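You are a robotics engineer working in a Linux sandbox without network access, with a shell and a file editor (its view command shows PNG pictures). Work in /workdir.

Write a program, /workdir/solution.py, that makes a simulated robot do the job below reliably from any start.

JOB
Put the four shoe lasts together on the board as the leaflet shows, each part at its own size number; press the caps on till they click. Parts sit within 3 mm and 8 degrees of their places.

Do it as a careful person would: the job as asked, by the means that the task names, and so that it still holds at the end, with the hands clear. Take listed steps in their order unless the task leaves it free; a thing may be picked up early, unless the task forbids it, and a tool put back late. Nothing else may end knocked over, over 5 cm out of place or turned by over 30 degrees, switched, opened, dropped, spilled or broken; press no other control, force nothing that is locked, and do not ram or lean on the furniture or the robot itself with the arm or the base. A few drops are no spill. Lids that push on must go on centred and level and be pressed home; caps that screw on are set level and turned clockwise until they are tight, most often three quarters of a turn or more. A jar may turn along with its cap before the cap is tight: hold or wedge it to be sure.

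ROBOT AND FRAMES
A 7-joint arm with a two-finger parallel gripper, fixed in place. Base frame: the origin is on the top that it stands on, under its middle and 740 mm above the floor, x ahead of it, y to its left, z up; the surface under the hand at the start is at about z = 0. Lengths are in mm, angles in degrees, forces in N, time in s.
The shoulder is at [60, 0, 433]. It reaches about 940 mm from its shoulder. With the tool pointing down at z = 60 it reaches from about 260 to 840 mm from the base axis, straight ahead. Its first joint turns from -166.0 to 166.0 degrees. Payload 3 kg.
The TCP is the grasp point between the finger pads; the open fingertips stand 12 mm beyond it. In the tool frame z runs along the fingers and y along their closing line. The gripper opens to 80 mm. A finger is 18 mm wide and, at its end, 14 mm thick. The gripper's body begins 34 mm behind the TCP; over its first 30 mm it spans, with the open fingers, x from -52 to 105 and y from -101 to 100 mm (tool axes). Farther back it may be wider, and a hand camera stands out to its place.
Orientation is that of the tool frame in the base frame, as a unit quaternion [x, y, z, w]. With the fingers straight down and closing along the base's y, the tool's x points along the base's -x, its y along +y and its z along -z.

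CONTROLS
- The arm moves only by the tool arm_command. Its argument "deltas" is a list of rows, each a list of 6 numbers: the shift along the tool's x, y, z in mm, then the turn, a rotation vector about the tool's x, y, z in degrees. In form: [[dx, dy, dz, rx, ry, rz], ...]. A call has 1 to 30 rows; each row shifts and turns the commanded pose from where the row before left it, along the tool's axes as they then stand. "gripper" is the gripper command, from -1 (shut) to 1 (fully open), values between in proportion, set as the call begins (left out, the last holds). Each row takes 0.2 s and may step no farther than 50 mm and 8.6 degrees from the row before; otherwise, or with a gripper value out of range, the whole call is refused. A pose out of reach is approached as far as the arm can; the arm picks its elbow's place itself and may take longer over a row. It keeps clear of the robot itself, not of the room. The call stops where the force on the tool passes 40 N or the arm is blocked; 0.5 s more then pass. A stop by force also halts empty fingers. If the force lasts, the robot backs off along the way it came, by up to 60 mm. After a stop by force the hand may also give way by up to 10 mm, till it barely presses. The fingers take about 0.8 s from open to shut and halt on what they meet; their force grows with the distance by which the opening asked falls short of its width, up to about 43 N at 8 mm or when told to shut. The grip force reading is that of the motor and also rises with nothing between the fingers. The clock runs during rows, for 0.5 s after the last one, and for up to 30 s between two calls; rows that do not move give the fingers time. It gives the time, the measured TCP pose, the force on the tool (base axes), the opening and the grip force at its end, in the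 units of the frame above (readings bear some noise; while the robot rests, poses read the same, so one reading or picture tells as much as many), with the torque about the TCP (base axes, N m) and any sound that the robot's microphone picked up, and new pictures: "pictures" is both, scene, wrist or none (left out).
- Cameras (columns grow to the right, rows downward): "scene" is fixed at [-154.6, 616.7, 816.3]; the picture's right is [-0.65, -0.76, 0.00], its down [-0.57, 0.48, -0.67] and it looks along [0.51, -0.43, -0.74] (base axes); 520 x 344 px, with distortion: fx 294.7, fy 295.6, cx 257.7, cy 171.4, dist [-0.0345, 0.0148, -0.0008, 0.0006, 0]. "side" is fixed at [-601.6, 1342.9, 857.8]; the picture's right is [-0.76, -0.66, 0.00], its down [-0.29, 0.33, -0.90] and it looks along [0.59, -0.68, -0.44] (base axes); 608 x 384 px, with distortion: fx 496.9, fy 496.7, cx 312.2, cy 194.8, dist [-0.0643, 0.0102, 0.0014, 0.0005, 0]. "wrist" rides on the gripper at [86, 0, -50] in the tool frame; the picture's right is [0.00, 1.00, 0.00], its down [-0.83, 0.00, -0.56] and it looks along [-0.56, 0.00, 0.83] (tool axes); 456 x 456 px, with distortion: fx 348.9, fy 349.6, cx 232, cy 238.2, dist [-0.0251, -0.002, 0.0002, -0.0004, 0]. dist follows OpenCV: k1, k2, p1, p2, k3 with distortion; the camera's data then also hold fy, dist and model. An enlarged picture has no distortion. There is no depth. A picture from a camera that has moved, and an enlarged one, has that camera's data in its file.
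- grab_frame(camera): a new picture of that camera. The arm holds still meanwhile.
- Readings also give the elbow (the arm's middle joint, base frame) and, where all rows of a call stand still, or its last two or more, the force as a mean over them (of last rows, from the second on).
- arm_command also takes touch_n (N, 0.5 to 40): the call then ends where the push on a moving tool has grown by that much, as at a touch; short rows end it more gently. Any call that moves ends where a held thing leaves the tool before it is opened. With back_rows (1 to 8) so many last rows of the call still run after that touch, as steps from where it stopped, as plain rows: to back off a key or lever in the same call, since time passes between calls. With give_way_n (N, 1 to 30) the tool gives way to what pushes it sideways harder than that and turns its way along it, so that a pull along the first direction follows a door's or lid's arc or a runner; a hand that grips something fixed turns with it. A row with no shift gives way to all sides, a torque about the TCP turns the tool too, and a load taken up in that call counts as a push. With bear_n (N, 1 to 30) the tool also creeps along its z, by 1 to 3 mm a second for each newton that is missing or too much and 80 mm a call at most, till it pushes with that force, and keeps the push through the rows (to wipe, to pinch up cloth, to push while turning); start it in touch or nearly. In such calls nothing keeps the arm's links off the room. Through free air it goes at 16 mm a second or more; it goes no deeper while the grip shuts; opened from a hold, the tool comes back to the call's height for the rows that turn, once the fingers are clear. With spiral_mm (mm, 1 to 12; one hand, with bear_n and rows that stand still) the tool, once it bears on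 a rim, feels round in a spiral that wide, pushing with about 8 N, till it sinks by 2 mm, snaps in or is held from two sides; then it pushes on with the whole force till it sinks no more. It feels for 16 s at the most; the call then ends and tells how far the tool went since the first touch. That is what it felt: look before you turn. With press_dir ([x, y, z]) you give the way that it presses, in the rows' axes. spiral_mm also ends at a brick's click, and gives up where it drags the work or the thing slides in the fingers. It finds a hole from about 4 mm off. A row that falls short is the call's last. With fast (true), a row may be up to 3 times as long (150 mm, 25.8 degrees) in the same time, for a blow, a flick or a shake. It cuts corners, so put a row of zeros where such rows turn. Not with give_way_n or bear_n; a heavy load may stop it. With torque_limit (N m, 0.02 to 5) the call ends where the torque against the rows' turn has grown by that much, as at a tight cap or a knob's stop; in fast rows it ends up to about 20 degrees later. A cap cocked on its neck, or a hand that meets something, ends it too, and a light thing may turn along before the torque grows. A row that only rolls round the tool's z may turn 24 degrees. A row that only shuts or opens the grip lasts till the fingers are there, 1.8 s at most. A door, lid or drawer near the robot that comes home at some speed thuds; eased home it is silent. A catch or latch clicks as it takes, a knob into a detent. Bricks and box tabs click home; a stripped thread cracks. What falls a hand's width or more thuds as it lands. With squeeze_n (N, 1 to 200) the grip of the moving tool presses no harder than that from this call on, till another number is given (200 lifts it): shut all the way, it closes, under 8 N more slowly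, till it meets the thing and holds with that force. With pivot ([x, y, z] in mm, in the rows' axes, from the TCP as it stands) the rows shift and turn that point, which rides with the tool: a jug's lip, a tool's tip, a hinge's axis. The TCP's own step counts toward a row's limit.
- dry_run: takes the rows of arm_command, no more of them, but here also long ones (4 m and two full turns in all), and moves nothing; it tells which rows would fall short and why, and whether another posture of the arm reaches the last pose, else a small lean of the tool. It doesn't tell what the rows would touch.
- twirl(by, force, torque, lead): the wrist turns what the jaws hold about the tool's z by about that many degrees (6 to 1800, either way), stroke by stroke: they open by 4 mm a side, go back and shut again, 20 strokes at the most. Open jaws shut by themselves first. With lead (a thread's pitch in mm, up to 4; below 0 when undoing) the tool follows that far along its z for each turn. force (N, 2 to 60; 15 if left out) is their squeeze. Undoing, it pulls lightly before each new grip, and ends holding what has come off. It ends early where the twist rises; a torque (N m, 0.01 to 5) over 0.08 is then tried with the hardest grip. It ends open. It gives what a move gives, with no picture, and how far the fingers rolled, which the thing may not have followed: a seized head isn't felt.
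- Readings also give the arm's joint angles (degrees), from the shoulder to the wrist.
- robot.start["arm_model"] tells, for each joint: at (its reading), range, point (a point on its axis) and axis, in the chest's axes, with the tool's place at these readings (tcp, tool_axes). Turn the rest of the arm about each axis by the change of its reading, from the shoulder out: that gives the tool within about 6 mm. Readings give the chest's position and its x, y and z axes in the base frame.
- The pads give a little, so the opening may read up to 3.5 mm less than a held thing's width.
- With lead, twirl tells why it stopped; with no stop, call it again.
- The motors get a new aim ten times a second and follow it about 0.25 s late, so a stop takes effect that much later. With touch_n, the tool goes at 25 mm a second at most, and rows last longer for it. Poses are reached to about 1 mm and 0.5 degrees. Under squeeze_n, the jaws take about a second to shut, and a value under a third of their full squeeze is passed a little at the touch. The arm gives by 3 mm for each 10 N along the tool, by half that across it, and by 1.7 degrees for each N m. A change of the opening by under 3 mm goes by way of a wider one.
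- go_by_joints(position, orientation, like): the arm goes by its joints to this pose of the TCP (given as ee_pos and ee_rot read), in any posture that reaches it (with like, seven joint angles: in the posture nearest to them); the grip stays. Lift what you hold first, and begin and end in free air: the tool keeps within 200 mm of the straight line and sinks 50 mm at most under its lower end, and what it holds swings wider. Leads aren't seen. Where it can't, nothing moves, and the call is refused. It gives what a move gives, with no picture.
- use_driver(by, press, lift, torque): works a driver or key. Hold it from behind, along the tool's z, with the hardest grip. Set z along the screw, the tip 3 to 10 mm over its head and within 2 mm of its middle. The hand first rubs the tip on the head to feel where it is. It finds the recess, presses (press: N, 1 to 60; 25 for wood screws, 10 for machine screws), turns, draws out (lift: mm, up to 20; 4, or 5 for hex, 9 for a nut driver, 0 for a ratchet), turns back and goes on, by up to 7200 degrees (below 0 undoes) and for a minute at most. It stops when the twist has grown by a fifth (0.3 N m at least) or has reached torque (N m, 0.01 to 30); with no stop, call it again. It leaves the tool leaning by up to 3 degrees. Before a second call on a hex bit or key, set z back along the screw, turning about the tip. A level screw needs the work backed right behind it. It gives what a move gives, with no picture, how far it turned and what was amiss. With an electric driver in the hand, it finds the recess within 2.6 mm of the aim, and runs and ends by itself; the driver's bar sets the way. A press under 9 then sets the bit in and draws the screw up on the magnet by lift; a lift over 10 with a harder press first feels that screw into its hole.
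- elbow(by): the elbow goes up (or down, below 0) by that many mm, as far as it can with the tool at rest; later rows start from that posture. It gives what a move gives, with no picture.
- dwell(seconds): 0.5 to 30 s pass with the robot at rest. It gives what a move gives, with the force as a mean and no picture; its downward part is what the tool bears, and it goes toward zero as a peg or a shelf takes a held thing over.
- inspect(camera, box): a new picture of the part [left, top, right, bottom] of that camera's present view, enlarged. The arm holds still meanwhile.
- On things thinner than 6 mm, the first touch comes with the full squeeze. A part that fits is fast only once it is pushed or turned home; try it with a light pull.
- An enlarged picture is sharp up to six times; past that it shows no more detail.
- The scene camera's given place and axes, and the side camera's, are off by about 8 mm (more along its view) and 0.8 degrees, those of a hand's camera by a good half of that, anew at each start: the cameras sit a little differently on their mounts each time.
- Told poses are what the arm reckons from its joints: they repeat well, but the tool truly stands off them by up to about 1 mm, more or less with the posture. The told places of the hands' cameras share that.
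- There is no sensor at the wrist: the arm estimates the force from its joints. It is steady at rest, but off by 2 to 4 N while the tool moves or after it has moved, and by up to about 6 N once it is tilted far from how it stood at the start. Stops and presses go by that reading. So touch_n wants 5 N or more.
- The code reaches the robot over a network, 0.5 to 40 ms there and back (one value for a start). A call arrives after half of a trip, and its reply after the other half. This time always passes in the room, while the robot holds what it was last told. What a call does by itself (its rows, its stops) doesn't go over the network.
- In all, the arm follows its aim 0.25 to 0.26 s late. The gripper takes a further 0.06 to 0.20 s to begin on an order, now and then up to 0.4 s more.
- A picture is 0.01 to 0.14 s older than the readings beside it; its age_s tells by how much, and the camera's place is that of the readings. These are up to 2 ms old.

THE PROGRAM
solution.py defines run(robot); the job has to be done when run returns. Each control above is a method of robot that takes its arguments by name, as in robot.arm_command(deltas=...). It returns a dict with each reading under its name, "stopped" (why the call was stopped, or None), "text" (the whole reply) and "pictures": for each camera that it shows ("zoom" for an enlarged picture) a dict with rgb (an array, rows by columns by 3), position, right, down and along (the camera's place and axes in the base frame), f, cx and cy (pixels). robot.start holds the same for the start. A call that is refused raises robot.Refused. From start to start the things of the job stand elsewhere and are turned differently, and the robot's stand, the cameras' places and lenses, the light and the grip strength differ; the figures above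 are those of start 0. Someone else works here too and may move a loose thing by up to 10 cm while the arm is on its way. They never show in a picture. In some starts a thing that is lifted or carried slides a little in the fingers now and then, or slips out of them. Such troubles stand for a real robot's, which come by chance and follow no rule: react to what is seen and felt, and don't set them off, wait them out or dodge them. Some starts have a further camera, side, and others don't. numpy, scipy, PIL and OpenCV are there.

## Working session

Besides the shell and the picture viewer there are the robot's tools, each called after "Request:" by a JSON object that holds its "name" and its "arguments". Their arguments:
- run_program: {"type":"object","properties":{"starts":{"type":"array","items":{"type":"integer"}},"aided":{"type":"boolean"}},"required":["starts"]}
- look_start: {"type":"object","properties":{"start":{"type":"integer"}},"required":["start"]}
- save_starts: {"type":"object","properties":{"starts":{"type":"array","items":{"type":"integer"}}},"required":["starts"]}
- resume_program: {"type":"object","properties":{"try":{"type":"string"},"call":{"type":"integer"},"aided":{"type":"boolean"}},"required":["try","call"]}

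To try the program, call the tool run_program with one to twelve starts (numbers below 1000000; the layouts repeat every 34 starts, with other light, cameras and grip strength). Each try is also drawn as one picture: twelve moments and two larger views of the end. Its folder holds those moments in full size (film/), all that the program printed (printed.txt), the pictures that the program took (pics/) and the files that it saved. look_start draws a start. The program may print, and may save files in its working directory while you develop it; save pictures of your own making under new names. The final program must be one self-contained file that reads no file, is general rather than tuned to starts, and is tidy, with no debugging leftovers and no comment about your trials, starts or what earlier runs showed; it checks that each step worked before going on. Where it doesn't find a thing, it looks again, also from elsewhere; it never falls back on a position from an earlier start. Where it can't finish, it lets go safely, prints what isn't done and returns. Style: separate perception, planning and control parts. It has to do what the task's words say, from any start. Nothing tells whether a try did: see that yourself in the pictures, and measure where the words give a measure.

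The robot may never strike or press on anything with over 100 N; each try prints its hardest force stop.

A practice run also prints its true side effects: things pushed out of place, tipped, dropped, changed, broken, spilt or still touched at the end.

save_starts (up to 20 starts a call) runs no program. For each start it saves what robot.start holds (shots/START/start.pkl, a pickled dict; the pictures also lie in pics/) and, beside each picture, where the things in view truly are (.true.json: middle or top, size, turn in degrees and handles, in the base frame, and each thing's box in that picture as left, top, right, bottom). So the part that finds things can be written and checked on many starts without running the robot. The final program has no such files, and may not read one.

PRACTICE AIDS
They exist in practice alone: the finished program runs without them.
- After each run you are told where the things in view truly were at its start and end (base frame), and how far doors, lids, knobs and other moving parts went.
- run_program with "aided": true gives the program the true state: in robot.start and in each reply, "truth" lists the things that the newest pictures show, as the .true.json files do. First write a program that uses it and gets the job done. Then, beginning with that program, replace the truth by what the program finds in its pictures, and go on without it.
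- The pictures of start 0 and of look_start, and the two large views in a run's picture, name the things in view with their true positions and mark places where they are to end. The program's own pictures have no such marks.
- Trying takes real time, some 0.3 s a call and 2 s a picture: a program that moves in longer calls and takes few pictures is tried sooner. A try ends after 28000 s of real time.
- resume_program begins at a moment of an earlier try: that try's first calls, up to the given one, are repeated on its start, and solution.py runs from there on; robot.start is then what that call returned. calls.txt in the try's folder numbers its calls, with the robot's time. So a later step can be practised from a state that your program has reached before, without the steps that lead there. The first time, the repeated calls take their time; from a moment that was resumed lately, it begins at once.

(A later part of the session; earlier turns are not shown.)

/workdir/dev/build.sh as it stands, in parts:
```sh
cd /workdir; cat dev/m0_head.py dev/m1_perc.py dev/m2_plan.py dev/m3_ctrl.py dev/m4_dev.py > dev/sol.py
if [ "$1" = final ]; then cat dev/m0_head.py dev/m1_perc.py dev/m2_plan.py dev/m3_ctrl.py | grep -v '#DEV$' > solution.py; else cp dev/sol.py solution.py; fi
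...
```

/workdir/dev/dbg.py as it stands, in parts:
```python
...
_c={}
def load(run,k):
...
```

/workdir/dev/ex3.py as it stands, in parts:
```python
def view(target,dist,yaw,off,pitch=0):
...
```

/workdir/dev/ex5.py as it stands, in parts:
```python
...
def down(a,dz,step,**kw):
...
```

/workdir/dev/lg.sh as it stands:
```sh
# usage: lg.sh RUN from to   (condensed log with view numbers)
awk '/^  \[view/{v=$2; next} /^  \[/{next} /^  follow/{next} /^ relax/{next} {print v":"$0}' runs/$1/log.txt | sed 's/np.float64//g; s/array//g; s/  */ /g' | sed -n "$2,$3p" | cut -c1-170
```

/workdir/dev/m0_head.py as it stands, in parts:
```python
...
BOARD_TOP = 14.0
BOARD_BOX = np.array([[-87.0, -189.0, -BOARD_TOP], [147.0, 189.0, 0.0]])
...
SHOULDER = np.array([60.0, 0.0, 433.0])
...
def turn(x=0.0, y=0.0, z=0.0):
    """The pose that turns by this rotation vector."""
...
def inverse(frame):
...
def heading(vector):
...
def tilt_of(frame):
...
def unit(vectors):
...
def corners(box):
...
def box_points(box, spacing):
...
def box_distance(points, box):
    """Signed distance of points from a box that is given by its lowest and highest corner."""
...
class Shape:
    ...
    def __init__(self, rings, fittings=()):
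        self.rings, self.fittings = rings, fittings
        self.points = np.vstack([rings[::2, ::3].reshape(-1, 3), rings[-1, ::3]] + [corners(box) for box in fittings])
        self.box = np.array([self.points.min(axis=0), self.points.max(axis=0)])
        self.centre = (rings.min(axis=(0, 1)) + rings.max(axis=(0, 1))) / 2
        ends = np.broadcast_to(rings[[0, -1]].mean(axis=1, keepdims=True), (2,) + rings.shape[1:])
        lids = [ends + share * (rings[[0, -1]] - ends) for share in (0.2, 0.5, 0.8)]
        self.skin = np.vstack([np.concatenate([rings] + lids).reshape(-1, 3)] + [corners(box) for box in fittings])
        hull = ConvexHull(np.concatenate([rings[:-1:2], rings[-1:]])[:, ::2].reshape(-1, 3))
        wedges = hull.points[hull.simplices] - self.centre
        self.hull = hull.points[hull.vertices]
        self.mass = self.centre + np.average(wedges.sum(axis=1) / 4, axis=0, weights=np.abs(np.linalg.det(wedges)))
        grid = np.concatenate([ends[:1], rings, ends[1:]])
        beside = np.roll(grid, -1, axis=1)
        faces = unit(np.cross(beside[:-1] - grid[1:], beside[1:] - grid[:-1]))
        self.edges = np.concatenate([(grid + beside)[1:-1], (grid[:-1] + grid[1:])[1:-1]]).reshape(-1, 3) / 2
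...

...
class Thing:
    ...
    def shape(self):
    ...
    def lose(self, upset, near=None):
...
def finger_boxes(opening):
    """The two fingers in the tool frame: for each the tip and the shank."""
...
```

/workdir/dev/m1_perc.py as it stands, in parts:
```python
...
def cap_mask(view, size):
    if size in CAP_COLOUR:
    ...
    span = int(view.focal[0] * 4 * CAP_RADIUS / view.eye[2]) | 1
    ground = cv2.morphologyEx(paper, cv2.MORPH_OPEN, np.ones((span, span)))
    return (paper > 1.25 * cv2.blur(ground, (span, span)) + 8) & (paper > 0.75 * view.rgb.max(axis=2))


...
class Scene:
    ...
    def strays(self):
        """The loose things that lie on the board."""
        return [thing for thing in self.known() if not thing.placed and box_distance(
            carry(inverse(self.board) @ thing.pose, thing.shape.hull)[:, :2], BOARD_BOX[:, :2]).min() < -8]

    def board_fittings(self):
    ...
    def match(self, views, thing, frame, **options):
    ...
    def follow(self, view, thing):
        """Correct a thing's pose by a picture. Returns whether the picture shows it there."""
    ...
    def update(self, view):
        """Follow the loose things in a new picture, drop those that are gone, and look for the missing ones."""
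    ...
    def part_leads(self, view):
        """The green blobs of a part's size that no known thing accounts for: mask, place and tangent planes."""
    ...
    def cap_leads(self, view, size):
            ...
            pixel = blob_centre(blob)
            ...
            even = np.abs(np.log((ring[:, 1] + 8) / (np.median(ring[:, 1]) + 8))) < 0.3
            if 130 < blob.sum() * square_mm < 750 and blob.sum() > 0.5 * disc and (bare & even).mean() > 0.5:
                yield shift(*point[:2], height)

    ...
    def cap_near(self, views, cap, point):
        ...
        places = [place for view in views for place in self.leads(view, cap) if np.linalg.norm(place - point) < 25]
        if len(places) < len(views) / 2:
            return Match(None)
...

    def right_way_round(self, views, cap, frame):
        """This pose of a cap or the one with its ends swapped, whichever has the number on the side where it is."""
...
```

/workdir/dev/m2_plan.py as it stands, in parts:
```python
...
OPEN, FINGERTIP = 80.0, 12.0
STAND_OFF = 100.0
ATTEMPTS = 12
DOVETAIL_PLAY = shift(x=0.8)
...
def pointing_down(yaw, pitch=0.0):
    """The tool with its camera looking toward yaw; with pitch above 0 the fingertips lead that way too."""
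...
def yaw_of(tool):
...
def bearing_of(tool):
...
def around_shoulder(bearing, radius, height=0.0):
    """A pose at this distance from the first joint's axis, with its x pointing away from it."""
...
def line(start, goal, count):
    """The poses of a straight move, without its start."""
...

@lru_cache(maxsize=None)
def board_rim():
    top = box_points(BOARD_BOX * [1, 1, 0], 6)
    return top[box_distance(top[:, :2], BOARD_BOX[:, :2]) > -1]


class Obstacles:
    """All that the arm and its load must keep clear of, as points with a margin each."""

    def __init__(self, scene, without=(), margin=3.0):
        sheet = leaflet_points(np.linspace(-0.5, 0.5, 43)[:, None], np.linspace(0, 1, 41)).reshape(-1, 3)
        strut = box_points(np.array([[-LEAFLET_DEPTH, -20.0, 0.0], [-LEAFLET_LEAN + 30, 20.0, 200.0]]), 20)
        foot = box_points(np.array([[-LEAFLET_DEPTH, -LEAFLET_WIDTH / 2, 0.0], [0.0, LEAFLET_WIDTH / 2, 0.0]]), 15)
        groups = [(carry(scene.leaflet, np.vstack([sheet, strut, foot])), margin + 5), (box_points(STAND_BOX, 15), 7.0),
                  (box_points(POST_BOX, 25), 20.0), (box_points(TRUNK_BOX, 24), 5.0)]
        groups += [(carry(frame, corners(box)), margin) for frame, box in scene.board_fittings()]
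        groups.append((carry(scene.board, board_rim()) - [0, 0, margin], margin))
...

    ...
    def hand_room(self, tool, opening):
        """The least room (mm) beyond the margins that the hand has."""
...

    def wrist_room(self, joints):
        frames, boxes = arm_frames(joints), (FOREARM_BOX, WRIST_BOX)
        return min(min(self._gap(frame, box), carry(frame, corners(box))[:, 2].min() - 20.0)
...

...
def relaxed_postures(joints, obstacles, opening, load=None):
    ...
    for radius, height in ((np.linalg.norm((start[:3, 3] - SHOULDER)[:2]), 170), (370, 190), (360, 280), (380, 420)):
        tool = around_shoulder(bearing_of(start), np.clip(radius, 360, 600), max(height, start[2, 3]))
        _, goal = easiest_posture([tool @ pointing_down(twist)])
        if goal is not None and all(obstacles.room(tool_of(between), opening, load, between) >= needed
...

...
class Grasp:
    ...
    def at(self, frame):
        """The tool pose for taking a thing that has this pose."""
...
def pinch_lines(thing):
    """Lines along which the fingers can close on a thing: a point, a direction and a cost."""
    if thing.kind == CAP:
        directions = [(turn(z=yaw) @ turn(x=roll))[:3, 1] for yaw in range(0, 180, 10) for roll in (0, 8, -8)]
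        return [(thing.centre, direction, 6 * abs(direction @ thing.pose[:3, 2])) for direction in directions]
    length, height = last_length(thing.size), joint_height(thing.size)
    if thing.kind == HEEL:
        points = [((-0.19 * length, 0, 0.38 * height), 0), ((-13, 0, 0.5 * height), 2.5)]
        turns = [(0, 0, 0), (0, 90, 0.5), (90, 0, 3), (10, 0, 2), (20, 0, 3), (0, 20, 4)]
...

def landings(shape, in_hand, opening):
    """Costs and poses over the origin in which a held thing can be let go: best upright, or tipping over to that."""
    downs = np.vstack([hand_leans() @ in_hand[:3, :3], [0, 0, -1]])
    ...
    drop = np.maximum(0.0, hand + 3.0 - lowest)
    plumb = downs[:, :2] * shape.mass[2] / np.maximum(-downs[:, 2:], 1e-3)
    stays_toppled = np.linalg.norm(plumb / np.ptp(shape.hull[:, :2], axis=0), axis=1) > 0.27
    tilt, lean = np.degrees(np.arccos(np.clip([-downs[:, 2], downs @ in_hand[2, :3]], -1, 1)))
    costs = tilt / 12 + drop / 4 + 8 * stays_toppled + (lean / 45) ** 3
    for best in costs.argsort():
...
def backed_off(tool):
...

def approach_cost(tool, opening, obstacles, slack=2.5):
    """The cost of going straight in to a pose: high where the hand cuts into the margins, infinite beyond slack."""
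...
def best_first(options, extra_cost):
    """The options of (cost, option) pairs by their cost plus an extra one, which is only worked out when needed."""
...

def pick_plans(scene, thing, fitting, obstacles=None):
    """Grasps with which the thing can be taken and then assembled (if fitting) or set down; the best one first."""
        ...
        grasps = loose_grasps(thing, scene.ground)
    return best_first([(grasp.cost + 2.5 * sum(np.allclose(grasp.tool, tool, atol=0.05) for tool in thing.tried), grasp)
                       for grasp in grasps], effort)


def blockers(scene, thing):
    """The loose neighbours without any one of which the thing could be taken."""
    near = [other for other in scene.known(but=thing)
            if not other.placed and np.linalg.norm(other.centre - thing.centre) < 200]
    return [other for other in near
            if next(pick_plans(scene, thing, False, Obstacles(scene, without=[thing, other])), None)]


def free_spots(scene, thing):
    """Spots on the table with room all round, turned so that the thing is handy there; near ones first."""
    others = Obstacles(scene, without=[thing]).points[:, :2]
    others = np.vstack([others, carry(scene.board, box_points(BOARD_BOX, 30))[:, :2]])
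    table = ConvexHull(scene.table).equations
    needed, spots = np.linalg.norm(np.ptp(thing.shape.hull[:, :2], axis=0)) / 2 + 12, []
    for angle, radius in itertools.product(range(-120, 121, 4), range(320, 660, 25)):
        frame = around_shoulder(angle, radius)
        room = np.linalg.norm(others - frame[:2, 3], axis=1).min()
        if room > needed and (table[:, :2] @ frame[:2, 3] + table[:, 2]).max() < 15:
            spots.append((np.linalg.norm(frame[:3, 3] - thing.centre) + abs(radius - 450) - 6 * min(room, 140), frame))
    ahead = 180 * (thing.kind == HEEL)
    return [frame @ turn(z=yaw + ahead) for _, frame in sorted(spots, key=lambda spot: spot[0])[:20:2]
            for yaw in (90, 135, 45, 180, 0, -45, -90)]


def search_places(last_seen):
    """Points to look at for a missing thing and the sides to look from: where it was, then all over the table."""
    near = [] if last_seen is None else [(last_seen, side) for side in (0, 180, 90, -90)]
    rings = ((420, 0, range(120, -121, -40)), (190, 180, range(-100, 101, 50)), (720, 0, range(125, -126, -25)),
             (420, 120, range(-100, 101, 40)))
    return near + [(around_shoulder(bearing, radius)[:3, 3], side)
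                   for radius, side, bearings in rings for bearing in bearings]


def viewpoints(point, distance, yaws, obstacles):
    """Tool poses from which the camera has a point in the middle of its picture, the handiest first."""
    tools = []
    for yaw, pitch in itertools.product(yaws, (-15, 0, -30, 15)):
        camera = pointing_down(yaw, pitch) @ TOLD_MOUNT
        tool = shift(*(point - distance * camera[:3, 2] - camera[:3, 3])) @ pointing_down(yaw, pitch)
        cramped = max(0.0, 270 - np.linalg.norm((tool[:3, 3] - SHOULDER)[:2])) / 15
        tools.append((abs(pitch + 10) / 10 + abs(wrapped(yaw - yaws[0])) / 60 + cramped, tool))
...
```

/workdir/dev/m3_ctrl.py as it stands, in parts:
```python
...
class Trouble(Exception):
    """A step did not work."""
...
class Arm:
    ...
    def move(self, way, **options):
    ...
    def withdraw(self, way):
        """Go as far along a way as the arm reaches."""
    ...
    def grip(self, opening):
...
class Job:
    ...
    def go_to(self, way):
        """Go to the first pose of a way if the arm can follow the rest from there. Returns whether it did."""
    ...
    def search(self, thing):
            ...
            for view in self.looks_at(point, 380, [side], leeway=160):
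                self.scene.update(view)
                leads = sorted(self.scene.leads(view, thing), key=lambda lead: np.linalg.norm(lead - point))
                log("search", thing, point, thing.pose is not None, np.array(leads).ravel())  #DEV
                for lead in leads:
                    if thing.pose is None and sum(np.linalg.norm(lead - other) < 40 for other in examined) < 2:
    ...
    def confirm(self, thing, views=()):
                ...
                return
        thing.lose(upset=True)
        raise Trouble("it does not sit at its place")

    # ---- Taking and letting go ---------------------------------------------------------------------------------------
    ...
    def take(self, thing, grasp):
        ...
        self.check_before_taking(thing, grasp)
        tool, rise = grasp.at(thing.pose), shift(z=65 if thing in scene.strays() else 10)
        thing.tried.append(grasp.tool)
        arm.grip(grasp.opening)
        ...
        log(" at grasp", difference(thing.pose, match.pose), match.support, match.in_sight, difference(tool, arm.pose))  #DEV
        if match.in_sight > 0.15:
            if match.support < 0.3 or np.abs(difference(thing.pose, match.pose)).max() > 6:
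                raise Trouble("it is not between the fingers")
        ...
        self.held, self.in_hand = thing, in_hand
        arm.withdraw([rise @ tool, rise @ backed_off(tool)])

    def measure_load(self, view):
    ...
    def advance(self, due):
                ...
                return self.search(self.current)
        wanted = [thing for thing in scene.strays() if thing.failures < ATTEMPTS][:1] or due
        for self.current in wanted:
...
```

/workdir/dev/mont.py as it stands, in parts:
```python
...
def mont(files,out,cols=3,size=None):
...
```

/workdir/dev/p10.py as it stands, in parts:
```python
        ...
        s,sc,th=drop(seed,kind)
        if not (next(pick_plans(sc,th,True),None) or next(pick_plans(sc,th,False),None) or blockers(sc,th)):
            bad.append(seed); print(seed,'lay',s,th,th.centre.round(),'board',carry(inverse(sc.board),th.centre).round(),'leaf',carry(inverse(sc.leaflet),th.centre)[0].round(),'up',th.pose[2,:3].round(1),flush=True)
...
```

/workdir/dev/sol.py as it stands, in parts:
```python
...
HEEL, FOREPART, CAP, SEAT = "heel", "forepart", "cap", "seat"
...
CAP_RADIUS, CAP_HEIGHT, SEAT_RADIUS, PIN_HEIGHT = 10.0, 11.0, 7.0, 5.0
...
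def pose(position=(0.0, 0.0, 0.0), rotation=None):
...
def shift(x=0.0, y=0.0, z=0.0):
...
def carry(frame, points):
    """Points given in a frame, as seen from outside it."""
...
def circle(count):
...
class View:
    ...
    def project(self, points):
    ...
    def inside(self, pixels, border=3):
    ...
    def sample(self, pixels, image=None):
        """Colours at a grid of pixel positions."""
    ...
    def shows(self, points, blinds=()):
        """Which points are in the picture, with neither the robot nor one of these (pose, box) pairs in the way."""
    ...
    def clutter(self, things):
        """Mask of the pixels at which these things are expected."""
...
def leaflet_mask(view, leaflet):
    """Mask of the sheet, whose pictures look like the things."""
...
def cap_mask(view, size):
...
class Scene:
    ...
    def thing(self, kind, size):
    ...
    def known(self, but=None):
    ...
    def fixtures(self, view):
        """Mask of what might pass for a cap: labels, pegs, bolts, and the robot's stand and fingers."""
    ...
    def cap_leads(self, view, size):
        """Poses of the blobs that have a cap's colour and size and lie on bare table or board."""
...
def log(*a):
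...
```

View /workdir/pics/a.png

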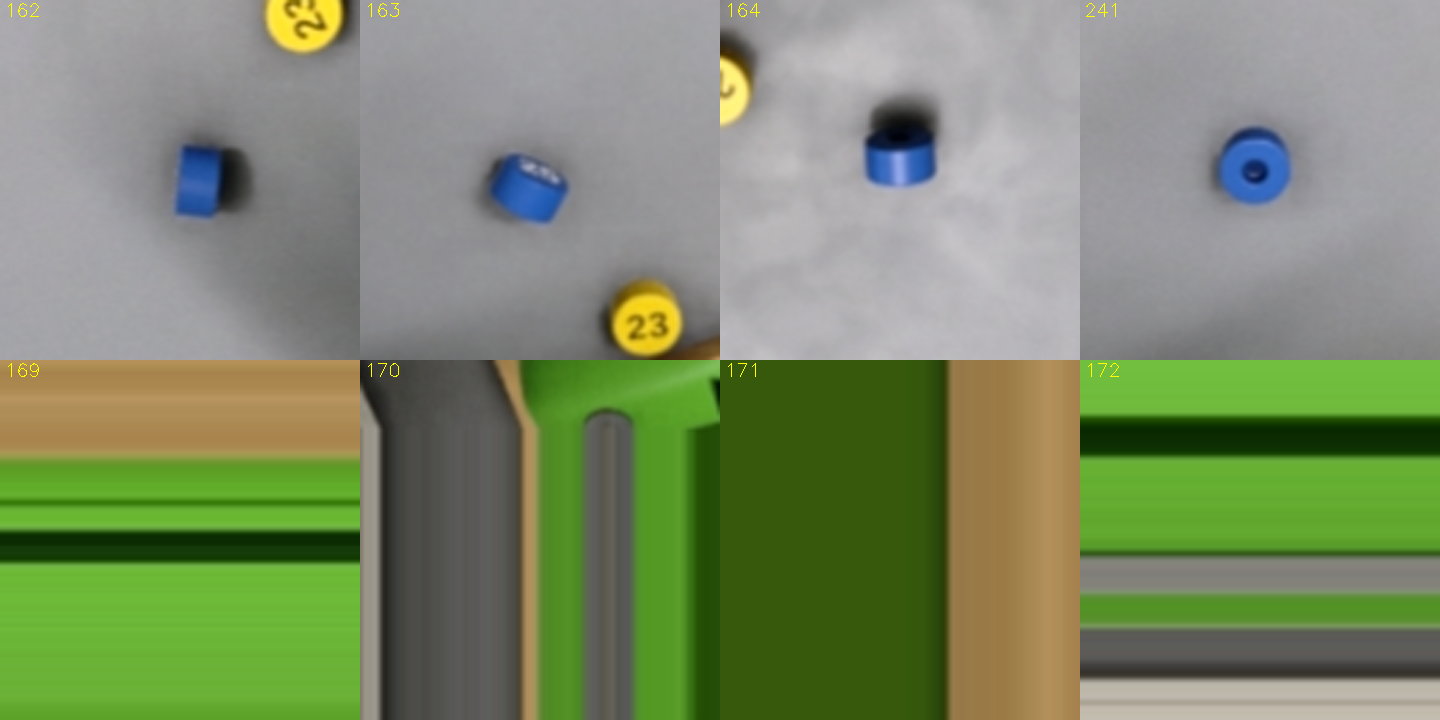

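```bash
cd /workdir; python - <<'E'
import sys; sys.path.insert(0,'/workdir/dev')
from dbg import *
a=[]
r='020_start14'; p=np.array([460,68,6.])
for k in range(167,224):
    v,sc,h=load(r,k)
    c=v.project(p)
    if not v.inside(c,10) or len(a)>=8: continue
    im=(v.rgb*1.1).clip(0,255).astype(np.uint8)[...,::-1].copy(); m=cap_mask(v,27); taken=leaflet_mask(v,sc.leaflet)|sc.fixtures(v)|v.clutter(sc.known())
    im2=im.copy(); im2[m&~taken]=(255,0,255); im2[taken]=im2[taken]//2
    im=np.vstack([cv2.resize(cv2.getRectSubPix(x,(120,90),tuple(c)),None,fx=1.6,fy=1.6,interpolation=cv2.INTER_CUBIC) for x in (im,im2)]); cv2.putText(im,'%d'%k,(4,16),0,.6,(0,255,255),1); a.append(im)
    print(k,v.eye.round(),[f[:2,3].round() for f in sc.cap_leads(v,27)])
mont(a,'pics/a.png',8)
E
sed -n '/DROPPED cap 27/,/TROUBLE cap 27: it was not/p' /tmp/l14.txt | grep search | cut -c1-120 | head -14; grep -B1 -A1 'identify cap 27 0.[5-9]' /tmp/l14.txt | cut -c1-150 | head
```

```text
167 [406. -13. 227.] []
168 [353.  -7. 361.] [array([ 330., -220.]), array([ 367., -223.])]
175 [627.  -1. 360.] []
176 [ 491. -142.  362.] [array([216., 190.])]
180 [487. 133. 361.] [array([464.,  90.])]
181 [491. -13. 282.] []
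182 [567. 117. 283.] []
183 [356.  83. 282.] []
168:search cap 27 [489.5 -4.1 0. ] False [ 367.01 -223.25 5.5 329.92 -220. 5.5 ]
175:search cap 27 [489.5 -4.1 0. ] False []
176:search cap 27 [489.5 -4.1 0. ] False [215.5 189.77 5.5 ]
180:search cap 27 [489.5 -4.1 0. ] False [463.61 90.16 5.5 ]
184:search cap 27 [-150. 363.73 0. ] False []
185:search cap 27 [132.93 413.62 0. ] False []
186:search cap 27 [381.74 269.97 0. ] False [ 84.13 268.77 5.5 ]
190:search cap 27 [480. 0. 0.] False [460.05 66.52 5.5 ]
194:search cap 27 [ 381.74 -269.97 0. ] False []
195:search cap 27 [ 132.93 -413.62 0. ] False []
196:search cap 27 [-150. -363.73 0. ] False []
197:search cap 27 [ 27.01 -187.11 0. ] False []
198:search cap 27 [ 182.13 -145.55 0. ] False []
199:search cap 27 [250. 0. 0.] False [ 456.71 -62.98 5.5 455.98 -159.89 5.5 ]
307:search cap 27 [-150. 363.73 0. ] False [-405.53 275.86 5.5 ]
307: identify cap 27 0.55 ((90.0000000007958), ([-404.88, 281.78, 10. ]))
307:take cap 21 [378.72 311.09 11. ] tilt 180.00 cost 1.19 lean 0.00 t 1909.40
```

View /workdir/pics/a.png

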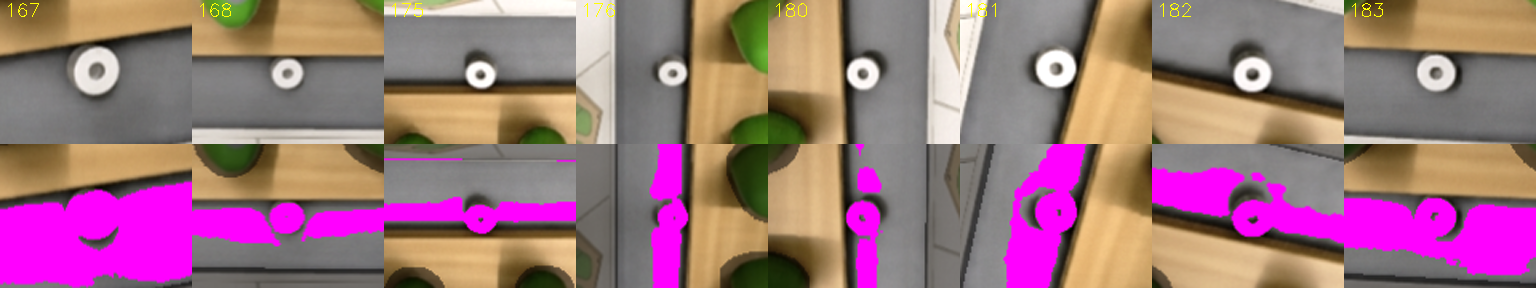

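```bash
cd /workdir; cat > dev/w1.py <<'E'
import sys,glob,os; sys.path.insert(0,'/workdir/dev')
from dbg import *
import dbg
def masks(view):
    paper = cv2.GaussianBlur(view.rgb.min(axis=2), (0, 0), 0.7)
    span = int(view.focal[0] * 4 * CAP_RADIUS / view.eye[2]) | 1
    k=np.ones((span, span))
    ground = cv2.blur(cv2.morphologyEx(paper, cv2.MORPH_OPEN, k), (span, span))
    return paper,ground,cv2.dilate(paper,k)
for f in sorted(glob.glob('runs/01[6-9]*/views.pkl')+glob.glob('runs/020*/views.pkl')):
    r=f.split('/')[1]; D=pickle.load(open(f,'rb')); dbg._c={r:D}
    if 'wall' not in (D[-1]['state'] or {}): continue
    v,sc,h=load(r,12); cap=sc.thing(CAP,27)
    if cap.pose is None: continue
    out=[]
    for k in range(min(len(D),14)):
        v=load(r,k)[0]; pts=carry(cap.pose@shift(z=11),7.5*circle(24))
        if not v.shows(pts).all(): continue
        p,g,m=masks(v); px=v.project(pts)[None]; a,b,c=(np.percentile(v.sample(px,x),70) for x in (p,g,m)); out.append((a,a/b,a/c))
    if out: o=np.array(out); print(r,len(o),o.min(axis=0),o.max(axis=0))
E
python dev/w1.py
```

```text
018_start18 3 [181.76   1.91   0.96] [196.14   1.96   0.98]
018_start2 2 [180.92   1.93   0.96] [198.     2.     0.96]
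018_start22 1 [185.63   1.84   0.95] [185.63   1.84   0.95]
018_start27 1 [176.06   1.89   0.92] [176.06   1.89   0.92]
018_start29 5 [141.34   1.97   0.93] [172.94   3.85   0.97]
018_start7 3 [75.33  3.8   0.86] [102.33   4.81   0.95]
019_start13 2 [162.59   1.98   0.95] [185.21   2.     0.95]
019_start15 3 [206.15   1.64   0.97] [223.39   1.85   0.97]
019_start18 3 [181.27   1.92   0.96] [193.05   1.94   0.97]
019_start22 1 [185.32   1.83   0.94] [185.32   1.83   0.94]
019_start5 4 [240.65   1.63   0.97] [244.92   1.77   0.99]
019_start7 4 [77.36  3.84  0.93] [102.88   5.29   0.96]
020_start0 3 [188.39   1.71   0.96] [202.97   1.81   0.97]
020_start1 2 [192.93   1.83   0.95] [193.77   1.87   0.95]
020_start14 5 [137.24   2.01   0.85] [199.39   3.73   0.97]
020_start8 2 [168.62   1.9    0.94] [173.58   2.     0.96]
```

```bash
cd /workdir; export OMP_NUM_THREADS=1 OPENBLAS_NUM_THREADS=1; for a in "020_start0 99 forepart 25" "020_start1 17 heel 21" "020_start1 33 heel 21" "020_start8 60 heel 27" "020_start8 77 heel 27"; do echo "== $a"; python dev/d3.py $a | awk 'NR==1||NR==2||NR==4||NR==10' | cut -c1-170; done; sh dev/lg.sh 020_start8 1 900 | grep -E 'identify cap 23' | tail -2
```

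```text
== 020_start0 99 forepart 25
[450.18 152.03  23.82] 96.43757092009446 [361.17  80.52  14.  ] -179.8945566520042
    cost 11.8 yaw -113 up 50 roll -6 aside -17 | -22.9 pt leaf[-38. -80.] z66 palm k4 | -2.3 pt [378.  47.  69.] forearm [-50.  76.  41. 142. -25. -20. 106.]
    cost 8.3 yaw 67 up -35 roll 6 aside 14 | -24.3 pt leaf[-41. -80.] z72 palm k4 | 16.2 pt [408.  28.  80.] forearm [-34.  59.  34. 143. -24. -18. -58.]
== 020_start1 17 heel 21
[418.4   28.57  17.9 ] 70.48709052296424 [311.   179.02  14.  ] 179.99737175558639
    cost 4.0 yaw 2 up -10 roll -3 aside 7 | 2.4 pt leaf[ -8. 170.] z13 tip k4 | 102.6 pt [140. 171. 100.] forearm [ 18.  44.  -4. 151.   6. -24.   7.]
    cost 2.0 yaw 2 up -10 roll -3 aside 0 | 2.4 pt leaf[ -8. 170.] z13 tip k4 | 100.9 pt [140. 157. 100.] forearm [ 18.  44.  -5. 151.   4. -24.   8.]
1.0 2 10 swings 2 room 10.0
== 020_start1 33 heel 21
[418.4   28.57  17.9 ] 70.48709052296424 [311.   179.02  14.  ] 179.99737175558639
    cost 6.3 yaw 2 up -5 roll -3 aside 7 | -5.7 pt [336.  53.  72.] camera k4 | 73.1 pt [359. 139.  80.] forearm [ 18.  41.  -5. 149.   2. -15.  10.]
    cost 0.7 yaw 2 up -0 roll -3 aside 0 | -7.3 pt leaf[-38. 130.] z66 block k4 | 80.7 pt leaf[-79. 170.] z139 wrist [ 16.  40.  -6. 148.  -6.  -8.  14.]
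== 020_start8 60 heel 27
[396.57 316.22  33.07] 98.28391218810089 [304.64 206.06  14.  ] -135.05901663119906
    cost 3.4 yaw 41 up -10 roll -1 aside 0 | 3.0 pt leaf[  -8. -120.] z13 tip k4 | 70.6 pt [140. 215. 100.] forearm [ 54.  43.  -3. 144.   3. -16.   7.]
    cost 4.1 yaw -139 up 30 roll 1 aside 0 | 2.8 pt leaf[  -8. -120.] z13 tip k4 | 66.5 pt leaf[-101.  -60.] z178 forearm [  16.   45.   24.  133. -155.   29.  -38.]
3.6 41 15 swings 2 room 10.0
== 020_start8 77 heel 27
[396.57 316.22  33.07] 98.28391218810089 [304.64 206.06  14.  ] -135.05901663119906
    cost 3.1 yaw 41 up -0 roll -1 aside 0 | -3.5 pt leaf[-38. -80.] z66 block k4 | 92.3 pt leaf[-75. -10.] z132 wrist [ 50.  41.  -2. 140.  -2.  -0.  10.]
    cost 3.2 yaw 41 up 5 roll -1 aside 0 | -8.1 pt leaf[-38. -80.] z66 block k4 | 81.2 pt leaf[-79. -10.] z139 wrist [ 49.  40.  -1. 137.  -1.   8.   8.]
266: identify cap 23 0.75 ((0.0), ([423.18, 270.46, -0. ]))
271: identify cap 23 0.75 ((0.0), ([423.19, 270.55, -0. ]))
```

```bash
cd /workdir && python - <<'E'
def sub(p, pairs):
    s=open(p).read()
    for a,b in pairs:
        assert s.count(a)==1,(p,a,s.count(a))
        s=s.replace(a,b)
    open(p,'w').write(s)
sub('dev/m0_head.py',[("        self.hull = hull.points[hull.vertices]\n","        self.hull, self.planes = hull.points[hull.vertices], hull.equations\n")])
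sub('dev/m1_perc.py',[
("""    ground = cv2.morphologyEx(paper, cv2.MORPH_OPEN, np.ones((span, span)))
    return (paper > 1.25 * cv2.blur(ground, (span, span)) + 8) & (paper > 0.75 * view.rgb.max(axis=2))
""","""    ground = cv2.blur(cv2.morphologyEx(paper, cv2.MORPH_OPEN, np.ones((span, span))), (span, span))
    brightest = cv2.dilate(paper, np.ones((span, span)))
    return (paper > 1.3 * ground + 8) & (paper > 0.62 * brightest) & (paper > 0.75 * view.rgb.max(axis=2))
"""),
("if 130 < blob.sum() * square_mm < 750","if 110 < blob.sum() * square_mm < 750"),
("""        \"\"\"The loose things that lie on the board.\"\"\"
        return [thing for thing in self.known() if not thing.placed and box_distance(
            carry(inverse(self.board) @ thing.pose, thing.shape.hull)[:, :2], BOARD_BOX[:, :2]).min() < -8]
""","""        \"\"\"The loose things that have toppled, or lie on the board or between it and the leaflet.\"\"\"
        zone = BOARD_BOX[:, :2] - [[100, 0], [0, 0]]
        return [thing for thing in self.known() if not thing.placed and (not thing.upright or box_distance(
            carry(inverse(self.board) @ thing.pose, thing.shape.hull)[:, :2], zone).min() < -8)]

    def off_table(self, point):
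        \"\"\"How far a point lies beyond what is known to be table.\"\"\"
        return (ConvexHull(self.table).equations @ [*point[:2], 1.0]).max()
"""),
("""        if thing.kind == CAP:
            return [carry(frame, thing.shape.centre) for frame in self.cap_leads(view, thing.size)]
        return [point for _, point, _ in self.part_leads(view)]
""","""        if thing.kind == CAP:
            points = [carry(frame, thing.shape.centre) for frame in self.cap_leads(view, thing.size)]
        else:
            points = [point for _, point, _ in self.part_leads(view)]
        return [point for point in points if self.off_table(point) < 300 and abs(heading(point - SHOULDER)) < 130]
"""),
("if len(places) < len(views) / 2:","if len(places) < 2:"),
])
sub('dev/m2_plan.py',[
("ATTEMPTS = 12","ATTEMPTS = 24"),
("""    top = box_points(BOARD_BOX * [1, 1, 0], 6)
    return top[box_distance(top[:, :2], BOARD_BOX[:, :2]) > -1]
""","""    points = box_points(BOARD_BOX * [1, 1, 0.5], 7)
    return points[box_distance(points[:, :2], BOARD_BOX[:, :2]) > -1]
"""),
("foot])), margin + 5)","foot])), margin + 3)"),
("""    def wrist_room(self, joints):
""","""    def thing_room(self, shape, frame):
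        \"\"\"How far the nearest point lies outside a thing that has this pose, with no margin.\"\"\"
        near = self.tree.query_ball_point(carry(frame, shape.centre), np.linalg.norm(np.ptp(shape.box, axis=0)) / 2)
        points = carry(inverse(frame), self.points[near])
        return (points @ shape.planes[:, :3].T + shape.planes[:, 3]).max(axis=1).min(initial=10.0)

    def wrist_room(self, joints):
"""),
("""        tool = around_shoulder(bearing_of(start), np.clip(radius, 360, 600), max(height, start[2, 3]))
""","""        tool = around_shoulder(np.clip(bearing_of(start), -120, 120), np.clip(radius, 360, 600), max(height, start[2, 3]))
"""),
("""def landings(shape, in_hand, opening):
""","""@lru_cache(maxsize=None)
def toppling(shape):
    \"\"\"A tree of directions in a shape's frame, and the likely cost of how it ends when let go with each one down.\"\"\"
    cube = box_points(np.outer([-12, 12], [1, 1, 1]), 1)
    tree = KDTree(unit(cube[np.abs(cube).max(axis=1) > 11.5]))
    heights = ((shape.hull - shape.mass) @ tree.data.T).max(axis=0)
    near = tree.query(tree.data, 25)[1]
    lower = near[np.arange(tree.n), heights[near[:, :9]].argmin(axis=1)]
    for _ in range(7):
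        lower = lower[lower]
    tilt = np.degrees(np.arccos(-tree.data[lower, 2]))
    return tree, np.where(tilt < 20, 0.0, 4 + tilt / 10)[near].mean(axis=1)


def landings(shape, in_hand, opening):
"""),
("""    plumb = downs[:, :2] * shape.mass[2] / np.maximum(-downs[:, 2:], 1e-3)
    stays_toppled = np.linalg.norm(plumb / np.ptp(shape.hull[:, :2], axis=0), axis=1) > 0.27
""","""    tree, outcomes = toppling(shape)
"""),
("costs = tilt / 12 + drop / 4 + 8 * stays_toppled + (lean / 45) ** 3","costs = outcomes[tree.query(downs)[1]] + np.minimum(tilt, 90) / 12 + drop / 4 + (lean / 45) ** 3"),
("""def approach_cost(""","""def lift(thing, tool, opening, obstacles):
    \"\"\"The way out from a grasp: up, as little as gives room for what follows, then back along the fingers.\"\"\"
    def room(way):
        steps = line(tool, way[0], 3)[1:] + line(*way, 8)
        return min(0.0, *(min(obstacles.hand_room(step, opening),
                              obstacles.thing_room(thing.shape, step @ inverse(tool) @ thing.pose) - 2) for step in steps))

    return max(([shift(z=rise) @ tool, shift(z=rise) @ backed_off(tool)] for rise in (10, 25, 45, 65)), key=room)


def approach_cost("""),
("""    return best_first([(grasp.cost + 2.5 * sum(np.allclose(grasp.tool, tool, atol=0.05) for tool in thing.tried), grasp)
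                       for grasp in grasps], effort)
""","""    return best_first([(grasp.cost + 2.5 * repeats(thing, grasp.tool), grasp) for grasp in grasps], effort)
"""),
("""def pick_plans(""","""def repeats(thing, tool):
    \"\"\"How often the hand has already come to a thing in about this pose, which is given in the thing's frame.\"\"\"
    return sum((np.abs(tool - tried) < [0.2, 0.2, 0.2, 4.0]).all() for tried in thing.tried)


def pick_plans("""),
("""def blockers(scene, thing):
    \"\"\"The loose neighbours without any one of which the thing could be taken.\"\"\"
    near = [other for other in scene.known(but=thing)
            if not other.placed and np.linalg.norm(other.centre - thing.centre) < 200]
    return [other for other in near
            if next(pick_plans(scene, thing, False, Obstacles(scene, without=[thing, other])), None)]
""","""def blockers(scene, thing):
    \"\"\"The loose neighbours without any one of which the thing could be taken.\"\"\"
    for other in scene.known(but=thing):
        if (not other.placed and np.linalg.norm(other.centre - thing.centre) < 200
                and next(pick_plans(scene, thing, False, Obstacles(scene, without=[thing, other])), None)):
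            yield other


def escapes(scene, thing, obstacles):
    \"\"\"Costs and shifts by which a thing can slide from a tight place toward open ground.\"\"\"
    tall = KDTree(obstacles.points[obstacles.points[:, 2] > 3 * BOARD_TOP, :2])
    needed = min(0.0, obstacles.thing_room(thing.shape, thing.pose)) - 2.0

    def fits(slide):
        return (obstacles.thing_room(thing.shape, shift(*slide) @ thing.pose) > needed
                and scene.off_table(thing.centre + slide) < max(30.0, scene.off_table(thing.centre)))

    def cost(slide):
        return np.linalg.norm(slide) / 50 - min(90.0, tall.query((thing.centre + slide)[:2])[0]) / 6

    for ahead in circle(24) @ scene.board[:3, :3].T:
        slides = list(itertools.takewhile(fits, np.outer(range(10, 330, 10), ahead)))
        yield from ((cost(slide), slide) for slide in slides[3::4] if cost(slide) < cost(0 * slide))


def pusher(thing, ahead, rotation, ground):
    \"\"\"The tool that stands behind a thing with shut fingers, ready to push through its centre of mass.\"\"\"
    mass, hull = carry(thing.pose, thing.shape.mass), carry(thing.pose, thing.shape.hull)
    tool = shift(*mass) @ rotation @ shift(z=-FINGERTIP)
    tips = carry(tool, np.vstack([corners(box) for box in finger_boxes(0.0)[::2]]))
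    back = (tips @ ahead).max() - (hull @ ahead).min() + 6.0
    return shift(z=max(mass[2] - 2.0, ground(mass) + 2.5) - tips[:, 2].min()) @ shift(*-back * ahead) @ tool


def shoves(scene, thing):
    \"\"\"Tool poses at the start and at the end of pushes that free a thing which no grasp reaches; the best first.\"\"\"
    around, along = Obstacles(scene), Obstacles(scene, without=[thing])
    stances = list(itertools.product(range(0, 360, 30), range(-40, 31, 10), (0, -15, 15)))
    options = []
    for cost, slide in sorted(escapes(scene, thing, along), key=lambda escape: escape[0])[:30]:
        for yaw, pitch, roll in stances:
            start = pusher(thing, unit(slide), pointing_down(heading(slide) + yaw, pitch) @ turn(x=roll), scene.ground)
            cost_here = cost + (abs(pitch) + abs(roll)) / 20 + 2 * (yaw % 90 > 0)
            options.append((cost_here + 2.5 * repeats(thing, inverse(thing.pose) @ start), (start, shift(*slide) @ start)))

    def effort(ends):
        cost = approach_cost(ends[0], 0.0, around) / 3
        if np.isfinite(cost) and all(along.hand_room(tool, 0.0) > -2.0 for tool in line(*ends, 12)):
            return cost + approach_cost(ends[1], 0.0, along) / 3
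        return np.inf

    return best_first(options, effort)
"""),
("""    table = ConvexHull(scene.table).equations
""",""),
("(table[:, :2] @ frame[:2, 3] + table[:, 2]).max() < 15","scene.off_table(frame[:3, 3]) < 15"),
])
sub('dev/m3_ctrl.py',[
("""        scene.update(view)
        if thing.pose is None or np.abs""","""        scene.update(view)
        if thing.pose is not None and thing.kind == CAP and not thing.upright:
            thing.pose = scene.right_way_round([view], thing, thing.pose)
        if thing.pose is None or np.abs"""),
("""        tool, rise = grasp.at(thing.pose), shift(z=65 if thing in scene.strays() else 10)
""","""        tool = grasp.at(thing.pose)
        way_out = lift(thing, tool, grasp.width, Obstacles(scene, without=[thing]))
"""),
("        if match.in_sight > 0.15:\n","        if match.in_sight > 0.3:\n"),
("        arm.withdraw([rise @ tool, rise @ backed_off(tool)])\n","""        arm.withdraw(way_out)

    def shove(self, thing):
        \"\"\"Push a thing out of a tight place with the shut fingers. Returns whether there was a way to.\"\"\"
        arm = self.arm
        arm.grip(0.0)
        for start, end in itertools.islice(shoves(self.scene, thing), 8):
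            if self.go_to([backed_off(start)] + line(backed_off(start), start, 2) + line(start, end, 3)):
                log("shove", thing, start[:3, 3], end[:3, 3], "lean", 180 - tilt_of(start), "t", arm.reply["time"])  #DEV
                thing.tried.append(inverse(thing.pose) @ start)
                arm.move([start @ shift(z=-60)])
                arm.move([start], touch_n=12)
                arm.follow([end], touch_n=20)
                thing.lose(upset=True, near=thing.centre + arm.pose[:3, 3] - start[:3, 3])
                arm.withdraw([backed_off(arm.pose)])
                return True
        return False
"""),
("if thing.failures < ATTEMPTS][:1] or due","if thing.failures < ATTEMPTS / 2][:1] or due"),
("""        thing.lose(upset=True)
        raise Trouble("no grasp reaches it")
""","""        if not self.shove(thing):
            thing.failures += ATTEMPTS / 6
            thing.lose(upset=True)
            raise Trouble("the hand does not get at it")
"""),
])
E
sh dev/build.sh; sed -i 's/or blockers(sc,th)):/or next(blockers(sc,th),None) or next(shoves(sc,th),None)):/' dev/p10.py
cat > dev/d5.py <<'E'
import sys; sys.path.insert(0,'dev')
from dbg import *
for a in sys.argv[1:]:
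    run,k,kind,size=a.split(':'); D=None
    v,sc,held=load(run,int(k)); sc.table=_t if (_t:=__import__('dbg')._c[run][int(k)]['state'].get('table')) is not None else sc.table; th=sc.thing(kind,int(size))
    t=time.process_time(); g=next(pick_plans(sc,th,False),None); t1=time.process_time()
    print(a,th.centre,'tilt %.0f'%tilt_of(th.pose),'t %.1f'%(t1-t))
    if g:
        c,f=next(landings(th.shape,inverse(g.tool),g.width+20)); tool=g.at(th.pose)
        w=lift(th,tool,g.width,Obstacles(sc,without=[th]))
        print('   grasp cost %.1f lean %.0f w %.0f | landing cost %.1f tilt %.0f lean %.0f | rise %.0f'%(g.cost,180-tilt_of(tool),g.width,c,tilt_of(f),180-tilt_of(f@g.tool),w[0][2,3]-tool[2,3]))
    else:
        for s,e in itertools.islice(shoves(sc,th),2): print('   shove',carry(inverse(sc.board),s[:3,3]),carry(inverse(sc.board),e[:3,3]),'yaw %.0f lean %.0f'%(yaw_of(inverse(sc.board)@s),180-tilt_of(s)),'t %.1f'%(time.process_time()-t1))
E
export OMP_NUM_THREADS=1 OPENBLAS_NUM_THREADS=1; python dev/d5.py 020_start0:99:forepart:25 020_start0:99:forepart:27 020_start0:35:heel:23 020_start1:33:heel:21 020_start8:77:heel:27 020_start8:23:heel:23 020_start8:272:cap:23 020_start8:134:forepart:21 020_start8:175:forepart:25 020_start14:229:cap:21 020_start14:236:cap:25 019_start7:36:heel:27
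```

```text
020_start0:99:forepart:25 [495.75 187.12  23.29] tilt 96 t 0.6
   shove [-120.69  -28.97   19.47] [-120.69 -148.97   19.47] yaw -180 lean 0 t 3.1
020_start0:99:forepart:27 [ 104.59 -240.78    7.05] tilt 155 t 6.2
   grasp cost 4.2 lean 51 w 56 | landing cost 6.1 tilt 57 lean 50 | rise 10
020_start0:35:heel:23 [222.62 306.43  16.18] tilt 103 t 0.7
   grasp cost 7.4 lean 35 w 58 | landing cost 2.9 tilt 18 lean 50 | rise 10
020_start1:33:heel:21 [443.12  58.01  25.58] tilt 70 t 0.8
   shove [-136.96  176.78   26.21] [-126.61  138.15   26.21] yaw -157 lean 33 t 6.9
020_start8:77:heel:27 [349.02 322.3   27.58] tilt 98 t 0.5
   shove [-128.33 -110.75   27.17] [-117.98  -72.11   27.17] yaw -15 lean 30 t 0.6
   shove [-128.94 -112.23   29.96] [-118.59  -73.59   29.96] yaw -7 lean 33 t 1.0
020_start8:23:heel:23 [126.63 232.33  29.79] tilt 103 t 0.7
   grasp cost 6.7 lean 47 w 63 | landing cost 15.6 tilt 50 lean 51 | rise 10Traceback (most recent call last):
  File "/workdir/dev/d5.py", line 6, in <module>
    t=time.process_time(); g=next(pick_plans(sc,th,False),None); t1=time.process_time()
                                  ~~~~~~~~~~^^^^^^^^^^^^^
  File "/workdir/dev/sol.py", line 1416, in pick_plans
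    return best_first([(grasp.cost + 2.5 * repeats(thing, grasp.tool), grasp) for grasp in grasps], effort)
                                                                                           ^^^^^^
  File "/workdir/dev/sol.py", line 1271, in loose_grasps
    for point, across, cost in pinch_lines(thing):
                               ~~~~~~~~~~~^^^^^^^
  File "/workdir/dev/sol.py", line 1231, in pinch_lines
    return [(thing.centre, direction, 6 * abs(direction @ thing.pose[:3, 2])) for direction in directions]
             ^^^^^^^^^^^^
  File "/workdir/dev/sol.py", line 252, in centre
    return carry(self.pose, self.shape.centre)
  File "/workdir/dev/sol.py", line 101, in carry
    return np.asarray(points, float) @ frame[:3, :3].T + frame[:3, 3]
                                       ~~~~~^^^^^^^^
TypeError: 'NoneType' object is not subscriptable
```

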